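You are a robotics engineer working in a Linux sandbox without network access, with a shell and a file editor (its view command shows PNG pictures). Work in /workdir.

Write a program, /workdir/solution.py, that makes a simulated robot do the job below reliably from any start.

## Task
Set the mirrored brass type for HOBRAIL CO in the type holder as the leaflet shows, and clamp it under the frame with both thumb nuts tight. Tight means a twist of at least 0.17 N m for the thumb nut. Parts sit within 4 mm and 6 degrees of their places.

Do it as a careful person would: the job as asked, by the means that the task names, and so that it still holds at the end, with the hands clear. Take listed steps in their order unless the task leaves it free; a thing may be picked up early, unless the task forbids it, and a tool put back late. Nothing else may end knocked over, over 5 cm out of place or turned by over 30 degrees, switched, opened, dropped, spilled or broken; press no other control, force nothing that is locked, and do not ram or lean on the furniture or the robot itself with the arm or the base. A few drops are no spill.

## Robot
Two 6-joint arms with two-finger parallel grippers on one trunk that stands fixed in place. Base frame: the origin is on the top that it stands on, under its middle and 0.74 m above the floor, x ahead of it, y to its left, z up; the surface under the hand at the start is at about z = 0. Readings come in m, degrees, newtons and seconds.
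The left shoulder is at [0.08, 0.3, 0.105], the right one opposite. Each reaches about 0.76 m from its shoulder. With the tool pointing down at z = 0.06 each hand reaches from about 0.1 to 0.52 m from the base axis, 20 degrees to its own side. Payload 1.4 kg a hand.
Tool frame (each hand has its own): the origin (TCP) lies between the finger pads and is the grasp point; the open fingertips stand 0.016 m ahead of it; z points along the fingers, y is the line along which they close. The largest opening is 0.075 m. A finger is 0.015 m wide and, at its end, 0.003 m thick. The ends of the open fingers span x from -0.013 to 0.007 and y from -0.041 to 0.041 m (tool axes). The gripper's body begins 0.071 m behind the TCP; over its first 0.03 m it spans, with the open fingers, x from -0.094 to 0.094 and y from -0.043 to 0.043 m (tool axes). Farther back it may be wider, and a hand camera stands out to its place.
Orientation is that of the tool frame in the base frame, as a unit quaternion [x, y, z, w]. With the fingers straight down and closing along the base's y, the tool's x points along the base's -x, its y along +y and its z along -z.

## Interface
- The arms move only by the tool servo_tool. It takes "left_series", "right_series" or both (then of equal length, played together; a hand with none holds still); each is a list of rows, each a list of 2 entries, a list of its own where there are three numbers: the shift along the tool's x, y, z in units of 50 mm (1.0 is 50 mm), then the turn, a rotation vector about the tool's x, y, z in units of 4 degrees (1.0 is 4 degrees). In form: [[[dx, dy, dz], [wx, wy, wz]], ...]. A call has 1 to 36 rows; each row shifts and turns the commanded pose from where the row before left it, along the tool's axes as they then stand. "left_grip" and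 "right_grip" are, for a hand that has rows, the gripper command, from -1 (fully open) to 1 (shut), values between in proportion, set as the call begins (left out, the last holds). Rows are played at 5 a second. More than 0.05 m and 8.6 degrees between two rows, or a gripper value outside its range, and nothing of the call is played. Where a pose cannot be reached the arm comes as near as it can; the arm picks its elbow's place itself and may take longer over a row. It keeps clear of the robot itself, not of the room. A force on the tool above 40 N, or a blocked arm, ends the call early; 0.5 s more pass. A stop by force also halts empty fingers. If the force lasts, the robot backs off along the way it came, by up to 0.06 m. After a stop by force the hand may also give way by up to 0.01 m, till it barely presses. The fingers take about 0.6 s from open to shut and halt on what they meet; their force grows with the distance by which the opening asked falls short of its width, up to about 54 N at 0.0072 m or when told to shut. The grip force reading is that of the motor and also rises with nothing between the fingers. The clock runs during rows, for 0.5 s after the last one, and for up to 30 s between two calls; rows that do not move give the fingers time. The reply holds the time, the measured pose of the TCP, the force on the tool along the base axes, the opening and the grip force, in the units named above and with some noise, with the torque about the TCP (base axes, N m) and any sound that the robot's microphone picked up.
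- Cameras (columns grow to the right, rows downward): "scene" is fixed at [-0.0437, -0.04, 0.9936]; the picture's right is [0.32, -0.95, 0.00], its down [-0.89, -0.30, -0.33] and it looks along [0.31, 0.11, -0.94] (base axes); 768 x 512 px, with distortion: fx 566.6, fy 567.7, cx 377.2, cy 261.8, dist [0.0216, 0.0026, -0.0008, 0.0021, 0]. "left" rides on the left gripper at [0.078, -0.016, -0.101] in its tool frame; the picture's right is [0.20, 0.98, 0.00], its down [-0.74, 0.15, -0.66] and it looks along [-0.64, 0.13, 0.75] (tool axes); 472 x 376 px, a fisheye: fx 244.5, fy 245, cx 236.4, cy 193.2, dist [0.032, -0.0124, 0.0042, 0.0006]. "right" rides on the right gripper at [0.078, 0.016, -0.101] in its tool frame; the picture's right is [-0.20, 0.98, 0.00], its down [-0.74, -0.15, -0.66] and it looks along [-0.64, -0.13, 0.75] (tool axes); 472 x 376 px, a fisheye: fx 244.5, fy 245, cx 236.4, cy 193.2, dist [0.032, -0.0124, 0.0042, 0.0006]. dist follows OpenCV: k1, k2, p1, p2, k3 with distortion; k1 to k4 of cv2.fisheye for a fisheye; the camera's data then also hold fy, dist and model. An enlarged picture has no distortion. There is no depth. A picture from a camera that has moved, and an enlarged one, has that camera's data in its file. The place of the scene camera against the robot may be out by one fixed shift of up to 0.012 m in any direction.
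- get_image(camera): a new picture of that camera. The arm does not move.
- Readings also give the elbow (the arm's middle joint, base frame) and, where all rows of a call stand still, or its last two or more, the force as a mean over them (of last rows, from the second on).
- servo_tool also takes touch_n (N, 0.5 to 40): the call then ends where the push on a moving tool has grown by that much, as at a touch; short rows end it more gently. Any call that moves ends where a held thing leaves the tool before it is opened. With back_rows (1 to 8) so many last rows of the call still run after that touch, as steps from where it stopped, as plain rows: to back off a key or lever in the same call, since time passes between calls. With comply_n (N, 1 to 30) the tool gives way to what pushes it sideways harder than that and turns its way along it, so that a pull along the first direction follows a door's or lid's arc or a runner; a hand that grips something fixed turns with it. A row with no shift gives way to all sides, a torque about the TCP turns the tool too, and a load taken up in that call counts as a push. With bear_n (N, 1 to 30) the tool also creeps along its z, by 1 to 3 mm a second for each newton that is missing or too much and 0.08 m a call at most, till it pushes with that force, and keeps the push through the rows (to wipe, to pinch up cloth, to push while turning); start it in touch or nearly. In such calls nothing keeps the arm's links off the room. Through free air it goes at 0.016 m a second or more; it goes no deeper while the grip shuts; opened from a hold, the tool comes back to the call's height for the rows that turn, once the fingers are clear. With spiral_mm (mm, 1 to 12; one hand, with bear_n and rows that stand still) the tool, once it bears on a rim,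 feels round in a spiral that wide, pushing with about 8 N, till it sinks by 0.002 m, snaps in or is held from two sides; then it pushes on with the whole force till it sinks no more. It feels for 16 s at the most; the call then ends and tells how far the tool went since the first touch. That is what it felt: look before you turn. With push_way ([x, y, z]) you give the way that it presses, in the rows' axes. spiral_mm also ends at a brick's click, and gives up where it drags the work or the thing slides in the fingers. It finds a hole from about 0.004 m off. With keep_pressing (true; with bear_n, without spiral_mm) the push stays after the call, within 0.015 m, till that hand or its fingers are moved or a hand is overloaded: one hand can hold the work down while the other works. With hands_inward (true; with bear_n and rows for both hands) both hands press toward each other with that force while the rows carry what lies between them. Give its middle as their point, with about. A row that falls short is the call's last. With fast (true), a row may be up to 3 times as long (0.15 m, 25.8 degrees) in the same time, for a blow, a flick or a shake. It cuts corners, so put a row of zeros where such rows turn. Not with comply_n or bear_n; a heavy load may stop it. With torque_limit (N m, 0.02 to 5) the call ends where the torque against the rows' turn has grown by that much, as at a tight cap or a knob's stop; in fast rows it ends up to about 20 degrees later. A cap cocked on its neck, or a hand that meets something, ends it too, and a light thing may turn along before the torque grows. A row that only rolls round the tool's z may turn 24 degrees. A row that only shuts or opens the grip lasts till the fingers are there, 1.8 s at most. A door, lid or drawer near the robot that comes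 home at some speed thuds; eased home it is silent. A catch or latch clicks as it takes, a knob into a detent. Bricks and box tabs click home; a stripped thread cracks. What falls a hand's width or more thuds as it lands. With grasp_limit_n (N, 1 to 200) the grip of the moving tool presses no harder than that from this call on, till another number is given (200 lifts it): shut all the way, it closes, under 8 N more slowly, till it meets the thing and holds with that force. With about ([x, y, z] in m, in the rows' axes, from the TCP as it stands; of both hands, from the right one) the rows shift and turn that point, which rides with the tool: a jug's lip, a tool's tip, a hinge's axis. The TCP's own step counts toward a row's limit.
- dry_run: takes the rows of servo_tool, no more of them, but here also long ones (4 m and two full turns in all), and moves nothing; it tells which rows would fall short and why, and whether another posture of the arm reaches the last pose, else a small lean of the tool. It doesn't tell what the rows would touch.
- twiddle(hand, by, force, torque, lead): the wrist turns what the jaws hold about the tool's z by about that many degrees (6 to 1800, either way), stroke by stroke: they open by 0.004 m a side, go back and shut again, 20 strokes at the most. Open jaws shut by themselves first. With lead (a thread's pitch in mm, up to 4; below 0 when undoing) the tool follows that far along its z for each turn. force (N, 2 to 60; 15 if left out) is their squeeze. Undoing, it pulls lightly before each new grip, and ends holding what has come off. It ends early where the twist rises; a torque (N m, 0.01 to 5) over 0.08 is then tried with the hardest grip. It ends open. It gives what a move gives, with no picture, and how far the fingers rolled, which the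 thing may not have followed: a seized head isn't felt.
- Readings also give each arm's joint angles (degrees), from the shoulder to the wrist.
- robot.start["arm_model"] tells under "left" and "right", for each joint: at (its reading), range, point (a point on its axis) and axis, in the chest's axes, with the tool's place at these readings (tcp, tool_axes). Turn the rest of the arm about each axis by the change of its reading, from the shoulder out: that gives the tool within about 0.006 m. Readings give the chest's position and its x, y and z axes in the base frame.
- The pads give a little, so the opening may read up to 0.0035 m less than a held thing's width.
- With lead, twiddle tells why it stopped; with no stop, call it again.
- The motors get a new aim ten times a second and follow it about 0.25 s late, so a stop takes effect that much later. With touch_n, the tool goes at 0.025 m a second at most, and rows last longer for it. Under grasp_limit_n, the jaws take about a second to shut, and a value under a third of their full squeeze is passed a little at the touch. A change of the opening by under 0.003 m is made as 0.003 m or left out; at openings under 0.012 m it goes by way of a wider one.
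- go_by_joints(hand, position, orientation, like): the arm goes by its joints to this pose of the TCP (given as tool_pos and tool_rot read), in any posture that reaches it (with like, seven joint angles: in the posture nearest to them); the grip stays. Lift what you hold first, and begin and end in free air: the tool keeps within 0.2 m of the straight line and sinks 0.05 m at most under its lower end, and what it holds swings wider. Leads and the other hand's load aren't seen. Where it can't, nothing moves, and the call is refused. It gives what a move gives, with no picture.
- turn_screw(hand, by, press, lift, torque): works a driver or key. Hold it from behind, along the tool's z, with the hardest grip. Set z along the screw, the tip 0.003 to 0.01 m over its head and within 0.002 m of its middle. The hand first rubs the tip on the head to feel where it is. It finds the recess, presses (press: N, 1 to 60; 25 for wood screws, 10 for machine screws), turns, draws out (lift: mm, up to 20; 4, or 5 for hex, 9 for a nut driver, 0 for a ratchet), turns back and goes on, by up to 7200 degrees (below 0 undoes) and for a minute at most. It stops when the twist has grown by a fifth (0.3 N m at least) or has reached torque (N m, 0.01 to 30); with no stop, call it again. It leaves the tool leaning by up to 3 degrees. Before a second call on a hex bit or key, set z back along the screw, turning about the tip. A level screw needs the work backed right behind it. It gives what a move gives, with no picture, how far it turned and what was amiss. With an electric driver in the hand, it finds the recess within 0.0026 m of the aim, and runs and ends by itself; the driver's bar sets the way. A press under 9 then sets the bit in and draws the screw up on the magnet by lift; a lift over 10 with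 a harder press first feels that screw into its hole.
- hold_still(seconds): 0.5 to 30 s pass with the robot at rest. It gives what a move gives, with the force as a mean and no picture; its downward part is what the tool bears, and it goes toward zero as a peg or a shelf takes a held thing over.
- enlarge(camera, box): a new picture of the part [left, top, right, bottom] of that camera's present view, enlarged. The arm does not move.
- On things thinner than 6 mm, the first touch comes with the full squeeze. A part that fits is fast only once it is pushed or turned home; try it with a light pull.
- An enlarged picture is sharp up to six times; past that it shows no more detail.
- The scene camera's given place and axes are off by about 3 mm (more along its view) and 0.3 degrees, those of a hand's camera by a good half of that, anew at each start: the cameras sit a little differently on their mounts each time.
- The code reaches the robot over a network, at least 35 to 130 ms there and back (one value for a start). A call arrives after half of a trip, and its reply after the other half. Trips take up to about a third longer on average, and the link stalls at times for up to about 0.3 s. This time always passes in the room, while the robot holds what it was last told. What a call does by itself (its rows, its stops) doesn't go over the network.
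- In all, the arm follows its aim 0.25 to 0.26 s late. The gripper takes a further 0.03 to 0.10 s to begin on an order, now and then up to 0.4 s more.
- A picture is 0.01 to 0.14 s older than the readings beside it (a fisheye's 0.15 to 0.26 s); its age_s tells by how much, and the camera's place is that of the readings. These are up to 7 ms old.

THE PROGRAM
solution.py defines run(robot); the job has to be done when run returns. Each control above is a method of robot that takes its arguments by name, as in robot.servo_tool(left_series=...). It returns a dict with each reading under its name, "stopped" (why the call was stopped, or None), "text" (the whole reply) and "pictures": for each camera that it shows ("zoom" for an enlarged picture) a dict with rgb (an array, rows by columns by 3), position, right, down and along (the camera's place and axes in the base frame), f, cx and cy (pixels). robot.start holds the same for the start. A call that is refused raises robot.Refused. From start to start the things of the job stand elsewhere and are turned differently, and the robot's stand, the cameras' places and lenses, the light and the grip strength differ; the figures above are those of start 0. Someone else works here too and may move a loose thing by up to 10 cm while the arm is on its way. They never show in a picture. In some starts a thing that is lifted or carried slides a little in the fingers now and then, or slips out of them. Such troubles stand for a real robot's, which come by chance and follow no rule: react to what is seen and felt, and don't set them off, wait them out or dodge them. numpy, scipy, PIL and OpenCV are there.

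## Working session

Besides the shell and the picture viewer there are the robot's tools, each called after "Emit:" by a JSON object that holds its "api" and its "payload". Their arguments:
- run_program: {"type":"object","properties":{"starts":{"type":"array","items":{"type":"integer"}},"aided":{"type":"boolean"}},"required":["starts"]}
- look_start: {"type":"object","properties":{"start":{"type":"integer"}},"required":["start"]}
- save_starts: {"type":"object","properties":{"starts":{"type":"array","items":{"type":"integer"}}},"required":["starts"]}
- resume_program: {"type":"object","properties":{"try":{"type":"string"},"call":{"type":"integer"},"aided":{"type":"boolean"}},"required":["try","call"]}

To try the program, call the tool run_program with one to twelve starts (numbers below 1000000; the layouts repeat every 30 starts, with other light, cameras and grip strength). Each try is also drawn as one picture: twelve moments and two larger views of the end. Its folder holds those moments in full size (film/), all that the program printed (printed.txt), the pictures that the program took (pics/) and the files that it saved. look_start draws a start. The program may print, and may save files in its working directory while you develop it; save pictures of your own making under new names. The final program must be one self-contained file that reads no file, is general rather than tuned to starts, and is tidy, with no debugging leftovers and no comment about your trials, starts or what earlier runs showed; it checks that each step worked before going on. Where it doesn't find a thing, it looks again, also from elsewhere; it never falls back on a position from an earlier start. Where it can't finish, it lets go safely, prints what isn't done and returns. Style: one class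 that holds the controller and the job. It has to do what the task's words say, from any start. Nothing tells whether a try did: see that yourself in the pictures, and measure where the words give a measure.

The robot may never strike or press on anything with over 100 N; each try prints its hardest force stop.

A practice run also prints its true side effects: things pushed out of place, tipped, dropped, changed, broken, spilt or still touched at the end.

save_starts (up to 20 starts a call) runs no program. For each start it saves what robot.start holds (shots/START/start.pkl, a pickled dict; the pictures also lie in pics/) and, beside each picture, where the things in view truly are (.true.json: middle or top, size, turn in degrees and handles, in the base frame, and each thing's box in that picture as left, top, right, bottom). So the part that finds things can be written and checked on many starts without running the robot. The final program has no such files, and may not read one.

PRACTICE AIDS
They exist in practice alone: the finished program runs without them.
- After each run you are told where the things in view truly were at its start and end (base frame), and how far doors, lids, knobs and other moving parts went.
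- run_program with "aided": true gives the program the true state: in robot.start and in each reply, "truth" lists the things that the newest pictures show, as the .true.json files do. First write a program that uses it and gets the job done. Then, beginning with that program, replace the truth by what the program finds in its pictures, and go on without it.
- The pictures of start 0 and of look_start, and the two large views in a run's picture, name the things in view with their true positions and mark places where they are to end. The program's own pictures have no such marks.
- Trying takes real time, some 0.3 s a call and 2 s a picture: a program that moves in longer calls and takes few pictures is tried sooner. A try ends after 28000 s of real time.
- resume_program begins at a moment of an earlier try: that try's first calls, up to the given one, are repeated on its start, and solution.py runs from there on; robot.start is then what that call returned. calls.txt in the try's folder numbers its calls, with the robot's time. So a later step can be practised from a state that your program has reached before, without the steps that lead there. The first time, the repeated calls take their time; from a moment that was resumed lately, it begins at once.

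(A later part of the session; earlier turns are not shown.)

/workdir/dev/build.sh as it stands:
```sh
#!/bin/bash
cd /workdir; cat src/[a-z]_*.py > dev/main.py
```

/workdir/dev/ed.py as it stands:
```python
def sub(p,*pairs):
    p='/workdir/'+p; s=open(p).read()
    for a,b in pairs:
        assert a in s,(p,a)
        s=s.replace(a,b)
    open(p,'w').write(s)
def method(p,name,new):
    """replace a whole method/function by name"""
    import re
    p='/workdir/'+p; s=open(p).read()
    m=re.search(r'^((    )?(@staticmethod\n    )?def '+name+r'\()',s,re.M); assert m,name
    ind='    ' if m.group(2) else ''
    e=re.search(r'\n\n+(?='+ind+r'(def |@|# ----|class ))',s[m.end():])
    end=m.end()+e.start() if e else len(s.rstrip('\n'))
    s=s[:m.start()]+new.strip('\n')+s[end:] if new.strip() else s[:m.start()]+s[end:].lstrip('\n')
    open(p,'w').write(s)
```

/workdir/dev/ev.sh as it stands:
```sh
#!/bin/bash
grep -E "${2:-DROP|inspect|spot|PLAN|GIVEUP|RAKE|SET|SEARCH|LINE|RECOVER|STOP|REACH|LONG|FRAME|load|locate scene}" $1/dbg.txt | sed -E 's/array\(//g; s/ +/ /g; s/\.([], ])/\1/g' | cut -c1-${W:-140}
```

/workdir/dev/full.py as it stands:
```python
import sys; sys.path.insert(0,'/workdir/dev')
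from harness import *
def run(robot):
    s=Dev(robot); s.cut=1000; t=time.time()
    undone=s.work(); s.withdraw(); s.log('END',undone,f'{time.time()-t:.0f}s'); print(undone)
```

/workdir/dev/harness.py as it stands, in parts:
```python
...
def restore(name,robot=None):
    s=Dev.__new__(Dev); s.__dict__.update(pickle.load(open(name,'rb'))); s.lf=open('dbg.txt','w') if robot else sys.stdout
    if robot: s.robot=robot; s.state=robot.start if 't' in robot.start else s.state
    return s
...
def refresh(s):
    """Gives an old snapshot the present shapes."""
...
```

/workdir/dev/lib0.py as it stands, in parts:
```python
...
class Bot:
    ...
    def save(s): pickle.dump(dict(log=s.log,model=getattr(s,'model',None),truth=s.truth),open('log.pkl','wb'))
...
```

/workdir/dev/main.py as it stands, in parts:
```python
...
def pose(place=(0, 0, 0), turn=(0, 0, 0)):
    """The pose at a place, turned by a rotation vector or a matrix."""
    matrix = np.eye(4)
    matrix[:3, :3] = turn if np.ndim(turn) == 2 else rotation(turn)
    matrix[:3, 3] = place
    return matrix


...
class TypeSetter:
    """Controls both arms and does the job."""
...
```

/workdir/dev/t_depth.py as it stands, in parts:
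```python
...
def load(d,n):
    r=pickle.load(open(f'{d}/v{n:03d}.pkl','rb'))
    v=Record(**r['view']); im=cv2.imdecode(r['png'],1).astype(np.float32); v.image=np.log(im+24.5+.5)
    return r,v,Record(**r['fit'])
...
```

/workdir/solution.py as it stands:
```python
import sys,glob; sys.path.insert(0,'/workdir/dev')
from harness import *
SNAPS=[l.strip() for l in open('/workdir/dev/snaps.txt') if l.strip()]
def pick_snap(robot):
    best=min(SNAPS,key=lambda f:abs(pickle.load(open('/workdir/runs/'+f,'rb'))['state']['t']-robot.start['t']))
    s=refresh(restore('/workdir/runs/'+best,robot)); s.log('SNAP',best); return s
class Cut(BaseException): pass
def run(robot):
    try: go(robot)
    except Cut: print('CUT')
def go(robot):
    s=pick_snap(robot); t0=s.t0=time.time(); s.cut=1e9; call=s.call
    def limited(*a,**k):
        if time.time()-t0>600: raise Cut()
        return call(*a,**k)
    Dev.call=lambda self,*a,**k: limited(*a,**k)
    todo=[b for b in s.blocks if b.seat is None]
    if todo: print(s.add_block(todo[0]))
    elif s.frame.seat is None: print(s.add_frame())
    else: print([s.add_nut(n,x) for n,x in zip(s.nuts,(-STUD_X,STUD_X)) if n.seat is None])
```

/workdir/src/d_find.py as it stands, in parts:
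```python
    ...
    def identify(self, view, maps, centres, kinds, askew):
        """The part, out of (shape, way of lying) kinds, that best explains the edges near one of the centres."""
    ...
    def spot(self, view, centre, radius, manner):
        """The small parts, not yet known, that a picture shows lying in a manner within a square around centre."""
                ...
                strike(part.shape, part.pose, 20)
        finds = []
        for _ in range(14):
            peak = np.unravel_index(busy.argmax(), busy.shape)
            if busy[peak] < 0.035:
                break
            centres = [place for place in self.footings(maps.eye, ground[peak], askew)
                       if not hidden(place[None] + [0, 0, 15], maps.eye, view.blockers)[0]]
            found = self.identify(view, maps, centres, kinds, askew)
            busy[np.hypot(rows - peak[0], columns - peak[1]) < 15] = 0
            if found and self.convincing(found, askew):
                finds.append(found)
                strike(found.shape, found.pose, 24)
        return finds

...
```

```bash
cd /workdir; W=175 dev/ev.sh runs/073_start52 "DROP|inspect|spot|PLAN|GIVEUP|RAKE|SET|SEARCH|LINE|RECOVER|STOP|REACH|LONG|load|locate" | head -90
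```

```text
[439 t=658] PLAN _ [ 230 -417 0] ('right', 1, [-0.26, 0 , -0.97]), None) 0.1s
[442 t=668] 188 locate right _ sc 0.48 sh 1.00 st 1.5 [-4.1 -3.1 0.2 -0.4 -0.1 -1.4] err [ 71.8 -721.07] yaw 65.9 tz 0.007 tilt 90
[442 t=668] GIVEUP right _ w 32.6
[444 t=671] SEARCH ['_']
[444 t=671] inspect [ 231 -416 12] False
[467 t=690] spot 107 scene [('_', [160, 297], 0, 1.24)] flat
[467 t=690] inspect [149 297 9] False
[470 t=710] spot 112 left [('_', [161, 297], 0, 1.15)] flat
[470 t=710] SEARCHED True 36s [('_', (161, 297, 0)), ('C', (280, -233, 1)), ('O', (284, 438, 1)), ('nut', (426, 54, 1)), ('nut', (403, 269, 1))]
[470 t=710] PLAN _ [161 297 6] None 29.2s
[470 t=710] RAKE drawn out False
[470 t=710] RAKE _ [161 297 6]
[473 t=747] 189 locate left _ sc 0.87 sh 1.00 st 1.1 [ 1 -2.6 -0.9 0.3 0.1 -0 ] err [ 7.85 -6.46] yaw -58.7 tz 0.007 tilt 90
[478 t=764] RAKE done True
[478 t=764] SEARCH ['_']
[478 t=764] inspect [151 195 12] False
[481 t=769] spot 114 left [('_', [127, 216], 0, 1.27)] flat
[481 t=769] SEARCHED True 3s [('_', (127, 216, 0)), ('C', (280, -233, 1)), ('O', (284, 438, 1)), ('nut', (426, 54, 1)), ('nut', (403, 269, 1))]
[481 t=769] PLAN _ [127 216 6] None 29.7s
[484 t=807] 190 locate left _ sc 0.83 sh 1.00 st 1.4 [ 1.5 -0.2 -1.2 -0.4 0.2 0.2] err [ -6.41 -14.32] yaw -6.8 tz 0.007 tilt 90
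[486 t=808] 191 locate left _ sc 0.88 sh 1.00 st 1.2 [ 0.5 -0.6 -0.1 -0.5 0.2 0.2] err [ -5.89 -14.8 ] yaw -8.9 tz 0.007 tilt 90
[488 t=810] 192 locate left _ sc 0.89 sh 1.00 st 1.4 [-0.3 -0.7 0.1 -0.5 0.3 0.1] err [ -6.26 -15.37] yaw -11.6 tz 0.007 tilt 90
[490 t=811] 193 locate left _ sc 0.86 sh 1.00 st 1.7 [-0.4 0.4 -2 -0.3 0.3 -0.5] err [ -6.51 -14.93] yaw -35.7 tz 0.007 tilt 90
[491 t=812] STOP servo_tool stopped in row 2 (left hand): the force on the tool passed its limit at 47 N (the readings are from after the stop); the commanded pose is now the 
[491 t=812] GIVEUP left _ w 44.6
[493 t=816] RAKE drawn out True
[493 t=816] SEARCH ['_']
[493 t=816] inspect [135 226 12] False
[496 t=820] spot 115 left [('_', [132, 231], 1, 1.13)] upright
[496 t=820] SEARCHED True 3s [('_', (132, 231, 1)), ('C', (280, -233, 1)), ('O', (284, 438, 1)), ('nut', (426, 54, 1)), ('nut', (403, 269, 1))]
[496 t=820] PLAN _ [132 231 0] None 29.8s
[499 t=856] 194 locate left _ sc 0.80 sh 1.00 st 2.5 [ 2.2 -0.6 0.7 0.9 -0.6 0.5] err [-0.35 -0.08] yaw -0.1 tz 0.007 tilt 90
[501 t=858] 195 locate left _ sc 0.77 sh 1.00 st 2.4 [0.1 0.4 3.6 0.3 0.1 0.3] err [-0.34 -0.15] yaw 0.2 tz 0.007 tilt 90
[503 t=859] 196 locate left _ sc 0.74 sh 1.00 st 1.2 [ 0.4 -0.7 1.6 0.2 -0.1 -0.4] err [ 0.19 -1.23] yaw -0.2 tz 0.007 tilt 90
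[505 t=860] 197 locate left _ sc 0.73 sh 1.00 st 1.8 [-1.3 0.8 2.5 0.2 0.1 0.4] err [-1.23 -1.46] yaw 32.2 tz 0.007 tilt 90
[507 t=862] 198 locate left _ sc 0.72 sh 1.00 st 1.8 [-0.7 -0.1 2.6 0.2 0.1 0.2] err [-1.74 -1.91] yaw 0.4 tz 0.007 tilt 90
[509 t=863] 199 locate left _ sc 0.78 sh 1.00 st 1.6 [ 1.7 -0.5 1.8 0.4 -0 -0.7] err [-0.03 -2.54] yaw -0.3 tz 0.007 tilt 90
[511 t=864] 200 locate left _ sc 0.76 sh 1.00 st 1.2 [ 0.4 0.1 0.7 0.4 -0.3 -0.2] err [ 0.24 -2.46] yaw -0.5 tz 0.007 tilt 90
[514 t=869] GIVEUP left _ w 29.3
[517 t=878] load True w 29.3 F 28.4 in tool [-13.68 5.26 36.69] 
[522 t=884] spot 117 left [('_', [317, 339], 1, 1.04)] upright
[522 t=884] RAKE drawn out True
[522 t=884] PLAN _ [317 339 12] ('left', 1, [ 0, 0, -1]), None) 0.1s
[525 t=889] 203 locate left _ sc 0.65 sh 1.00 st 1.7 [-1.7 -2.3 -0.4 0.4 0.5 1.3] err [ -8 -10.98] yaw 37.0 tz 0.019 tilt 90
[527 t=891] 204 locate left _ sc 0.65 sh 1.00 st 1.7 [ 0.2 -0.5 -2.1 0.1 0.4 0 ] err [ -7.62 -11.5 ] yaw 37.0 tz 0.019 tilt 90
[529 t=893] 205 locate left _ sc 0.60 sh 1.00 st 1.6 [ 0.1 -0.3 -2.1 0.1 -0 -0.3] err [ -7.46 -11.76] yaw 36.8 tz 0.019 tilt 90
[533 t=898] load True w 17.8 F 29.1 in tool [-11.75 1.51 32.49] [ -0.37 -15.07 0.36]
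[535 t=906] load True w 17.5 F 29.3 in tool [-20.96 2.67 47.83] [ -0.2 -10.99 0.46]
[536 t=906] SET _ left False
[538 t=908] load True w 17.5 F 29.7 in tool [-22.1 2.91 49 ] [ -0.31 -10.78 0.46]
[539 t=908] SET _ left False
[539 t=908] GIVEUP left _ w 17.5
[542 t=920] load True w 17.5 F 29.5 in tool [-21.42 2.9 51.41] [-0.71 -8.79 0.24]
[547 t=927] spot 120 left [('_', [316, 344], 0, 1.08)] flat
[547 t=927] PLAN _ [316 344 18] ('left', 1, [ 1, 0, -0]), ([225, -97, 18]), [-1, 0, 0]))) 30.6s
[550 t=960] 216 locate left _ sc 0.88 sh 1.00 st 1.6 [ 0.6 0.9 -1.5 -0.5 0.1 1.2] err [-7.29 9.35] yaw 16.9 tz 0.019 tilt 90
[552 t=962] 217 locate left _ sc 0.89 sh 1.00 st 1.6 [-0 0.2 -1 -0.5 0.3 0.6] err [-7.28 9.53] yaw 3.4 tz 0.019 tilt 90
[554 t=964] 218 locate left _ sc 0.85 sh 1.00 st 1.2 [ 0.5 0.7 -0.4 -0.5 0 -1 ] err [-6.73 10.26] yaw 28.7 tz 0.019 tilt 90
[558 t=968] load True w 20.9 F 27.2 in tool [-20.39 0.32 16.62] 
[560 t=974] load True w 20.9 F 27.3 in tool [-21.12 0.09 16.81] 
[565 t=980] spot 121 left [('_', [207, -97], 1, 1.08)] upright
[565 t=980] PLAN _ [207 -97 12] ('left', 1, [ 0, 0, -1]), None) 0.1s
[568 t=984] 223 locate left _ sc 0.66 sh 1.00 st 2.1 [ 0.6 -0.3 -1 0.6 -0.3 -4.5] err [-8.72 -4.57] yaw -0.8 tz 0.019 tilt 90
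[570 t=986] 224 locate left _ sc 0.68 sh 1.00 st 3.3 [ 1.3 0.9 -3.8 0.4 -0.4 2.7] err [-7.5 -3.76] yaw 1.8 tz 0.019 tilt 90
[572 t=988] 225 locate left _ sc 0.65 sh 1.00 st 2.0 [-0.6 0 -2.7 0 -0 -1.3] err [-8.21 -3.8 ] yaw 0.6 tz 0.019 tilt 90
[574 t=989] 226 locate left _ sc 0.64 sh 1.00 st 2.1 [ 0.6 0.2 -2.8 0.2 0.1 0.6] err [-7.61 -3.61] yaw 1.2 tz 0.019 tilt 90
[578 t=994] load True w 18.0 F 29.4 in tool [-12.96 1.27 32.74] [ -0.29 -14.27 0.15]
[580 t=999] load True w 18.0 F 29.2 in tool [-18.41 1.58 41.31] [ -0.34 -12.44 0.05]
[581 t=999] SET _ left False
[583 t=1002] load True w 18.0 F 29.3 in tool [-19.78 2.4 43.63] [ -0.58 -12.32 0.11]
[584 t=1002] SET _ left False
[584 t=1002] GIVEUP left _ w 18.0
[587 t=1014] load True w 18.0 F 29.4 in tool [-18.78 2.54 42.8 ] [ -1.08 -12.33 -0.02]
[592 t=1020] spot 124 left [('_', [315, 347], 0, 1.09)] flat
[592 t=1020] PLAN _ [315 347 18] ('left', 1, [ 1, 0, -0]), ([225, -97, 18]), [-1, 0, 0]))) 29.4s
[595 t=1053] 237 locate left _ sc 0.87 sh 1.00 st 1.6 [ 0.3 0 -1 -0.6 0.2 0.6] err [-8.57 8.5 ] yaw 14.5 tz 0.019 tilt 90
[597 t=1055] 238 locate left _ sc 0.87 sh 1.00 st 1.9 [-1 0.4 -1.6 -0.6 0.3 0.1] err [-9.53 8.91] yaw 5.9 tz 0.019 tilt 90
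[599 t=1057] 239 locate left _ sc 0.84 sh 1.00 st 1.2 [ 1.2 0.9 -0.2 -0.4 -0.1 -0.8] err [-8.27 9.79] yaw 53.2 tz 0.019 tilt 90
[601 t=1058] 240 locate left _ sc 0.86 sh 1.00 st 1.2 [ 0.1 -0.4 -0.1 -0.5 -0.1 0.1] err [-8.2 9.38] yaw 47.3 tz 0.019 tilt 90
[605 t=1063] load True w 20.9 F 27.1 in tool [-19.81 0.52 15.55] 
[607 t=1069] load True w 20.9 F 26.9 in tool [-20.39 0.17 15.97] 
[612 t=1076] spot 125 left [('_', [217, -98], 1, 1.03)] upright
[612 t=1076] PLAN _ [217 -98 12] ('left', 1, [ 0, 0, -1]), None) 0.1s
[615 t=1079] 245 locate left _ sc 0.64 sh 1.00 st 2.7 [-2.1 0.2 -2.6 0.5 -0.6 -2.2] err [ 0.7 -3.17] yaw -0.8 tz 0.019 tilt 90
[617 t=1081] 246 locate left _ sc 0.65 sh 1.00 st 0.9 [ 1.6 -1 -0.5 -0 -0.1 0.6] err [ 2.23 -4.29] yaw -0.1 tz 0.019 tilt 90
[619 t=1083] 247 locate left _ sc 0.70 sh 1.00 st 1.1 [ 1.3 0.2 -0.9 0.2 -0.1 -1.1] err [ 3.41 -4.07] yaw -1.3 tz 0.019 tilt 90
[621 t=1084] 248 locate left _ sc 0.70 sh 1.00 st 1.3 [ 0.8 0.5 0 -0.1 -0.5 0.6] err [ 4.16 -3.6 ] yaw -0.7 tz 0.019 tilt 90
[623 t=1085] 249 locate left _ sc 0.70 sh 1.00 st 1.7 [ 1.5 0.1 -1.6 -0 -0.4 -0.7] err [ 5.51 -3.44] yaw -1.4 tz 0.019 tilt 90
[625 t=1087] 250 locate left _ sc 0.72 sh 1.00 st 1.0 [-0.1 1.2 -0.4 -0.2 -0.1 1 ] err [ 5.25 -2.18] yaw -0.4 tz 0.019 tilt 90
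[627 t=1088] 251 locate left _ sc 0.69 sh 1.00 st 1.1 [-0.9 -0.9 -0.8 0.3 -0.1 0.3] err [ 4.35 -3.04] yaw -0.0 tz 0.019 tilt 90
```

```bash
cd /workdir; python3 - <<'E'
from PIL import Image
ims=[Image.open(f'runs/073_start52/v{n}.jpg').convert('RGB') for n in (189,190,191,192,193,194,197,200)]
W=280
ims=[i.resize((W,int(i.height*W/i.width))) for i in ims]
H=max(i.height for i in ims)
im=Image.new('RGB',(W*4,H*2))
for k,i in enumerate(ims): im.paste(i,((k%4)*W,(k//4)*H))
im.save('/tmp/a.jpg',quality=85)
E
W=175 dev/ev.sh runs/073_start52 "DROP|inspect|spot|PLAN|GIVEUP|RAKE|SET|SEARCH|LINE|RECOVER|STOP|REACH|LONG" | tail -16
```

```text
[631 t=1094] SEARCH ['_']
[631 t=1094] inspect [216 -96 12] False
[635 t=1110] spot 128 right [('_', [223, -94], 0, 1.21)] flat
[635 t=1110] SEARCHED True 5s [('_', (223, -94, 0)), ('C', (280, -233, 1)), ('O', (284, 438, 1)), ('nut', (426, 54, 1)), ('nut', (403, 269, 1))]
[635 t=1110] PLAN _ [223 -94 18] ('left', 1, [ 0.79, 0 , -0.61]), ([317, 338, 12]), [0, 0, 1]))) 4.7s
[664 t=1164] spot 129 left [('_', [312, 340], 1, 1.35)] upright
[664 t=1164] PLAN _ [312 340 12] ('left', 1, [ 0, 0, -1]), None) 0.1s
[676 t=1178] STOP servo_tool stopped in row 5 (left hand): the held thing left the tool; the commanded pose is now the measured one
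[676 t=1178] GIVEUP left _ w 0.0
[678 t=1181] SEARCH ['_']
[678 t=1181] inspect [311 344 12] False
[681 t=1184] spot 131 left [('_', [315, 344], 1, 1.38)] upright
[681 t=1184] SEARCHED True 2s [('_', (315, 344, 1)), ('C', (280, -233, 1)), ('O', (284, 438, 1)), ('nut', (426, 54, 1)), ('nut', (403, 269, 1))]
[681 t=1184] PLAN _ [315 344 12] ('left', 1, [ 0.26, 0 , -0.97]), None) 0.1s
[714 t=1224] SET _ left True
[716 t=1225] LINE True H 0.2,-0.6(0.2) O 0.3,-0.8(-0.1) B 0.3,-0.8(-0.1) R 0.3,-0.8(-0.3) A 0.4,-0.7(0.4) I 0.4,-0.9(-0.6) L 0.5,-0.9(0.3) _ 0.5,-0.4(0.7)
```

View /tmp/a.jpg

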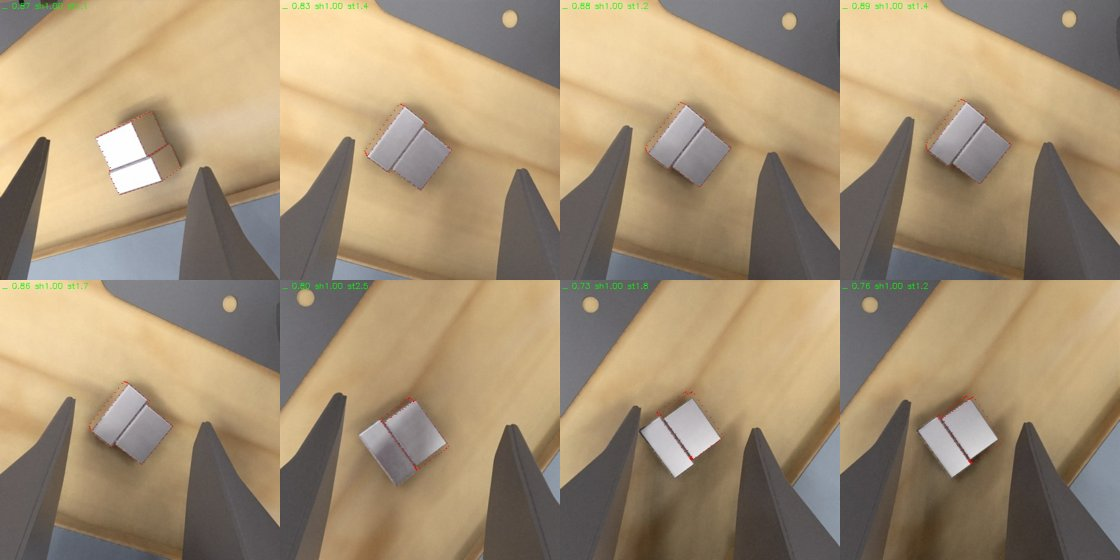

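```bash
cd /workdir; python3 - <<'E'
import sys; sys.path.insert(0,'dev')
from ed import *
sub('src/d_find.py',('''            found = self.identify(view, maps, centres, kinds, askew)
''','''            found = self.identify(view, maps, centres, kinds, askew)
            if found and not askew and found.shape.name == "_" and found.rating > 0.9:
                # The blank spacer looks much alike however it lies, so each way gets a fit of its own.
                ways = [self.identify(view, maps, centres, [(found.shape, rest)], False) for rest in found.shape.rests[:3]]
                found = max(filter(None, [found] + ways), key=lambda way: way.rating + 0.03 * (way.pose[2, 2] > 0.8))
'''))
E
dev/build.sh; cat > dev/t_sp5.py <<'E'
import sys,glob; sys.path.insert(0,'/workdir/dev')
from harness import *
R=pickle.load(open('/tmp/sp0.pkl','rb'))+pickle.load(open('/tmp/sp1.pkl','rb'))
files=sorted({r['f'] for r in R if r['d']<28 and r['manner']!='askew'})+[f'runs/073_start52/spot{n}.pkl' for n in (115,117,119,121,123,125,127,129,131)]
for f in files[int(sys.argv[1])::2]:
    s=refresh(restore(f)); T=[t for t in s.truth or [] if 'spacer' in t['name']]
    v=s.sv; v.image=v.image.astype(np.float32); v.device=s.arms[v.camera]
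    got=[]; conv=s.convincing; ide=s.identify; ids=[]
    def c(fo,askew):
        r=conv(fo,askew); 
        if fo.shape.name=='_' and fo.rating>.95: got.append((round(fo.pose[2,2]),round(float(fo.rating),2),bool(r),[x and (round(x.pose[2,2]),round(float(x.rating),2)) for x in ids[-3:]]))
        return r
    def i(*a): ids.append(ide(*a)); return ids[-1]
    s.convincing=c; s.identify=i
    TypeSetter.spot(s,v,*s.sa)
    tilt=T[0].get('tilt') if T else None
    good=any(g[2] and (g[0]==1)==(tilt<45) for g in got) if T else None
    print('  ' if good else 'XX',f[5:-4],s.sa[-1][0],'tilt',tilt,got,flush=True)
E
(OMP_NUM_THREADS=1 python3 dev/t_sp5.py 0 > /tmp/s0.txt 2>&1 &) ; OMP_NUM_THREADS=1 python3 dev/t_sp5.py 1 > /tmp/s1.txt 2>&1; sleep 8; sort -k2 /tmp/s0.txt /tmp/s1.txt | cut -c1-150
```

```text
XX 071_start22/spot212 u tilt 90 []
XX 071_start22/spot213 f tilt 90 [(0, 1.09, False, [(1, 0.92), (0, 1.07), (0, 0.9)])]
XX 071_start52/spot157 f tilt 90 [(0, 1.17, False, [(1, 0.91), (0, 1.14), (0, 1.02)]), (1, 0.96, False, [(1, 0.95), (0, 0.8), (0, 0.88)])]
XX 071_start52/spot194 u tilt 90 [(0, 1.18, False, [(1, 0.93), (0, 1.18), (0, 1.02)])]
XX 071_start52/spot195 f tilt 90 [(0, 1.18, False, [(1, 0.93), (0, 1.18), (0, 1.01)])]
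XX 071_start52/spot196 u tilt 90 [(0, 1.16, False, [(1, 0.95), (0, 1.16), (0, 0.97)])]
XX 071_start52/spot197 f tilt 90 [(0, 1.16, False, [(1, 0.95), (0, 1.15), (0, 0.98)])]
XX 073_start52/spot117 u tilt 90 [(1, 1.06, True, [(1, 1.04), (0, 1.06), (0, 1.06)])]
XX 073_start52/spot119 u tilt 90 []
XX 073_start52/spot127 u tilt 90 []
   071_start22/spot253 f tilt 90 [(0, 1.14, True, [(1, 0.82), (0, 1.14), (0, 0.94)])]
   071_start52/spot052 f tilt 90 [(0, 1.14, True, [(1, 0.9), (0, 1.14), (0, 1.05)]), (0, 0.98, False, [(1, 0.79), (0, 0.66), (0, 0.98)]), (-1, 1.03, F
   061_start44/spot348 f tilt 90 [(0, 1.15, True, [(1, 0.75), (0, 1.15), (0, 0.77)])]
   061_start44/spot328 f tilt 90 [(0, 1.15, True, [(1, 0.87), (0, 1.15), (0, 0.87)])]
   061_start44/spot131 f tilt 90 [(0, 1.15, True, [(1, 0.9), (0, 1.15), (0, 0.86)])]
   071_start52/spot112 f tilt 90 [(0, 1.16, True, [(1, 0.95), (0, 1.16), (0, 0.96)])]
   061_start44/spot226 f tilt 90 [(0, 1.17, True, [(1, 0.98), (0, 1.17), (0, 1.04)])]
   071_start22/spot256 f tilt 90 [(0, 1.18, True, [(1, 0.83), (0, 1.17), (0, 1.01)])]
   071_start22/spot166 f tilt 90 [(0, 1.18, True, [(1, 1.01), (0, 1.18), (0, 1.03)])]
   071_start22/spot054 f tilt 90 [(0, 1.18, True, [(1, 1.01), (0, 1.18), (0, 1.05)]), (1, 1.08, False, [(1, 1.08), (0, 0.67), (0, 1.0)]), (-1, 1.03, F
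   071_start22/spot096 f tilt 90 [(0, 1.19, True, [(1, 0.86), (0, 1.19), (0, 0.98)])]
   071_start22/spot251 f tilt 90 [(0, 1.19, True, [(1, 0.99), (0, 1.18), (0, 1.03)])]
   071_start52/spot155 f tilt 90 [(0, 1.2, True, [(1, 0.99), (0, 1.2), (0, 1.13)]), (1, 1.03, False, [(1, 1.03), (0, 0.68), (0, 0.9)])]
   069_start74/spot127 f tilt 90 [(0, 1.22, True, [(1, 0.97), (0, 1.22), (0, 1.01)])]
   061_start44/spot323 f tilt 90 [(0, 1.23, True, [(1, 0.91), (0, 1.23), (0, 1.03)])]
   071_start22/spot211 f tilt 90 [(0, 1.23, True, [(1, 1.0), (0, 1.21), (0, 1.01)])]
   069_start74/spot056 f tilt 90 [(0, 1.3, True, [(1, 1.05), (0, 1.3), (0, 1.08)])]
   063_start104/spot048 f tilt 90 [(0, 1.3, True, [(1, 1.12), (0, 1.29), (0, 0.99)])]
   063_start104/spot060 f tilt 90 [(0, 1.33, True, [(1, 0.86), (0, 1.33), (0, 0.83)])]
   069_start74/spot129 f tilt 90 [(0, 1.36, True, [(1, 0.96), (0, 1.33), (0, 0.95)])]
   068_start62/spot033 u tilt 0 [(1, 1.12, True, [(1, 1.12), (0, 0.86), (0, 0.96)])]
   058_start37/spot321 u tilt 0 [(1, 1.14, True, [(1, 1.14), (0, 0.97), (0, 0.96)])]
   068_start60/spot029 u tilt 0 [(1, 1.15, True, [(1, 1.15), (0, 0.85), (0, 0.92)])]
   071_start25/spot027 u tilt 0 [(1, 1.2, True, [(1, 1.2), (0, 0.82), (0, 0.97)])]
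   061_start47/spot067 u tilt 0 [(1, 1.21, True, [(1, 1.2), (0, 0.9), (0, 0.91)])]
   058_start42/spot053 u tilt 0 [(1, 1.21, True, [(1, 1.21), (0, 0.8), (0, 0.99)])]
   058_start32/spot031 u tilt 0 [(1, 1.21, True, [(1, 1.21), (0, 0.88), (0, 1.05)])]
   058_start43/spot029 u tilt 0 [(1, 1.22, True, [(1, 1.22), (0, 0.8), (0, 0.95)])]
   068_start61/spot029 u tilt 0 [(1, 1.22, True, [(1, 1.22), (0, 0.97), (0, 0.9)])]
   057_start106/spot093 u tilt 0 [(1, 1.23, True, [(1, 1.23), (0, 0.64), (0, 0.89)])]
   063_start46/spot029 u tilt 0 [(1, 1.23, True, [(1, 1.23), (0, 0.73), (0, 0.93)])]
   061_start46/spot031 u tilt 0 [(1, 1.25, True, [(1, 1.25), (0, 0.82), (0, 0.99)])]
   063_start64/spot033 u tilt 0 [(1, 1.26, True, [(1, 1.26), (0, 0.83), (0, 1.06)])]
   061_start47/spot031 u tilt 0 [(1, 1.27, True, [(1, 1.27), (0, 0.81), (0, 1.1)])]
   058_start38/spot073 u tilt 0 [(1, 1.3, True, [(1, 1.3), (0, 0.77), (0, 1.11)])]
   058_start41/spot029 u tilt 0 [(1, 1.3, True, [(1, 1.3), (0, 0.82), (0, 1.02)])]
   068_start68/spot029 u tilt 0 [(1, 1.3, True, [(1, 1.3), (0, 0.89), (0, 0.99)])]
   061_start45/spot033 u tilt 0 [(1, 1.31, True, [(1, 1.31), (0, 0.73), (0, 0.99)])]
   071_start26/spot023 u tilt 0 [(1, 1.31, True, [(1, 1.31), (0, 0.79), (0, 1.02)])]
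   057_start106/spot029 u tilt 0 [(1, 1.31, True, [(1, 1.31), (0, 0.87), (0, 1.03)])]
   061_start49/spot027 u tilt 0 [(1, 1.34, True, [(1, 1.34), (0, 0.85), (0, 1.0)])]
   058_start40/spot033 u tilt 0 [(1, 1.35, True, [(1, 1.34), (0, 0.88), (0, 0.99)])]
   073_start52/spot129 u tilt 0 [(1, 1.35, True, [(1, 1.34), (0, 0.97), (0, 0.87)])]
   057_start65/spot043 u tilt 0 [(1, 1.35, True, [(1, 1.35), (0, 0.8), (0, 1.13)])]
   058_start38/spot029 u tilt 0 [(1, 1.36, True, [(1, 1.36), (0, 0.86), (0, 1.0)])]
   058_start42/spot029 u tilt 0 [(1, 1.36, True, [(1, 1.36), (0, 1.0), (0, 1.05)])]
   063_start75/spot029 u tilt 0 [(1, 1.37, True, [(1, 1.37), (0, 0.91), (0, 1.12)])]
   061_start44/spot349 u tilt 0 [(1, 1.38, True, [(1, 1.37), (0, 1.11), (0, 0.84)])]
   057_start65/spot025 u tilt 0 [(1, 1.38, True, [(1, 1.38), (0, 0.72), (0, 1.02)])]
   073_start52/spot131 u tilt 0 [(1, 1.38, True, [(1, 1.38), (0, 0.84), (0, 1.01)])]
   063_start104/spot061 u tilt 0 [(1, 1.38, True, [(1, 1.38), (0, 1.1), (0, 0.84)])]
   063_start67/spot129 u tilt 0 [(1, 1.39, True, [(1, 1.39), (0, 0.93), (0, 1.15)])]
   063_start108/spot033 u tilt 0 [(1, 1.4, True, [(1, 1.39), (0, 0.93), (0, 1.19)])]
   063_start45/spot029 u tilt 0 [(1, 1.41, True, [(1, 1.4), (0, 0.84), (0, 1.11)])]
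   063_start64/spot039 u tilt 0 [(1, 1.41, True, [(1, 1.41), (0, 0.76), (0, 1.22)])]
   061_start37/spot025 u tilt 0 [(1, 1.41, True, [(1, 1.41), (0, 0.9), (0, 1.12)])]
   061_start39/spot031 u tilt 0 [(1, 1.43, True, [(1, 1.43), (0, 0.97), (0, 1.13)])]
   057_start34/spot025 u tilt 0 [(1, 1.44, True, [(1, 1.44), (0, 0.86), (0, 0.99)])]
   058_start39/spot031 u tilt 0 [(1, 1.45, True, [(1, 1.45), (0, 0.87), (0, 1.17)])]
   061_start48/spot033 u tilt 0 [(1, 1.45, True, [(1, 1.45), (0, 0.89), (0, 1.16)])]
   069_start74/spot130 u tilt 0 [(1, 1.46, True, [(1, 1.45), None, (0, 0.78)])]
   063_start76/spot033 u tilt 0 [(1, 1.46, True, [(1, 1.46), (0, 0.95), (0, 1.18)])]
   058_start41/spot116 u tilt 0 [(1, 1.47, True, [(1, 1.47), (0, 1.03), (0, 1.12)])]
   058_start37/spot025 u tilt 0 [(1, 1.51, True, [(1, 1.51), (0, 1.0), (0, 1.2)])]
   063_start67/spot029 u tilt 0 [(1, 1.52, True, [(1, 1.52), (0, 1.06), (0, 1.26)])]
   073_start52/spot123 u tilt 90 [(0, 1.09, True, [(1, 0.91), (0, 1.09), (0, 0.84)])]
   071_start52/spot111 u tilt 90 [(0, 1.16, True, [(1, 0.94), (0, 1.16), (0, 1.0)])]
   073_start52/spot121 u tilt 90 [(0, 1.16, True, [(1, 1.07), (0, 1.16), (0, 0.98)])]
   061_start44/spot225 u tilt 90 [(0, 1.17, True, [(1, 0.98), (0, 1.17), (0, 1.0)])]
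   071_start22/spot250 u tilt 90 [(0, 1.18, True, [(1, 0.98), (0, 1.18), (0, 1.03)])]
   071_start22/spot053 u tilt 90 [(0, 1.18, True, [(1, 1.01), (0, 1.18), (0, 1.07)]), (1, 1.08, False, [(1, 1.08), (0, 0.65), (0, 1.01)])]
   073_start52/spot125 u tilt 90 [(0, 1.18, True, [(1, 1.03), (0, 1.18), (0, 1.0)])]
   071_start22/spot165 u tilt 90 [(0, 1.19, True, [(1, 1.03), (0, 1.19), (0, 1.0)])]
   071_start52/spot154 u tilt 90 [(0, 1.21, True, [(1, 0.99), (0, 1.21), (0, 1.13)]), (1, 1.03, False, [(1, 1.03), (0, 0.68), (0, 0.9)])]
   069_start74/spot126 u tilt 90 [(0, 1.22, True, [(1, 0.97), (0, 1.22), (0, 1.02)])]
   073_start52/spot115 u tilt 90 [(0, 1.22, True, [(1, 1.12), (0, 1.22), (0, 1.0)])]
   071_start22/spot210 u tilt 90 [(0, 1.23, True, [(1, 1.01), (0, 1.23), (0, 1.01)])]
   069_start74/spot055 u tilt 90 [(0, 1.29, True, [(1, 1.04), (0, 1.29), (0, 1.07)])]
   063_start104/spot047 u tilt 90 [(0, 1.29, True, [(1, 1.12), (0, 1.29), (0, 0.98)])]
   069_start74/spot124 u tilt 90 [(0, 1.3, True, [(1, 1.13), (0, 1.3), (0, 0.92)])]
   063_start104/spot057 u tilt 90 [(0, 1.32, True, [(1, 1.15), (0, 1.32), (0, 0.97)])]
   061_start44/spot325 u tilt 90 [(0, 1.33, True, [(1, 1.15), (0, 1.33), (0, 0.92)])]
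   069_start74/spot128 u tilt 90 [(0, 1.36, True, [(1, 0.99), (0, 1.36), (0, 0.95)])]
```

```bash
cd /workdir; python3 - <<'E'
import sys; sys.path.insert(0,'dev')
from ed import *
sub('src/d_find.py',('key=lambda way: way.rating + 0.03 * (way.pose[2, 2] > 0.8))','key=lambda way: way.rating)'))
E
dev/build.sh; sed -i 's/s.cut=1000/s.cut=2700/' dev/full.py; cp dev/full.py solution.py
```

```text
(no output)
```

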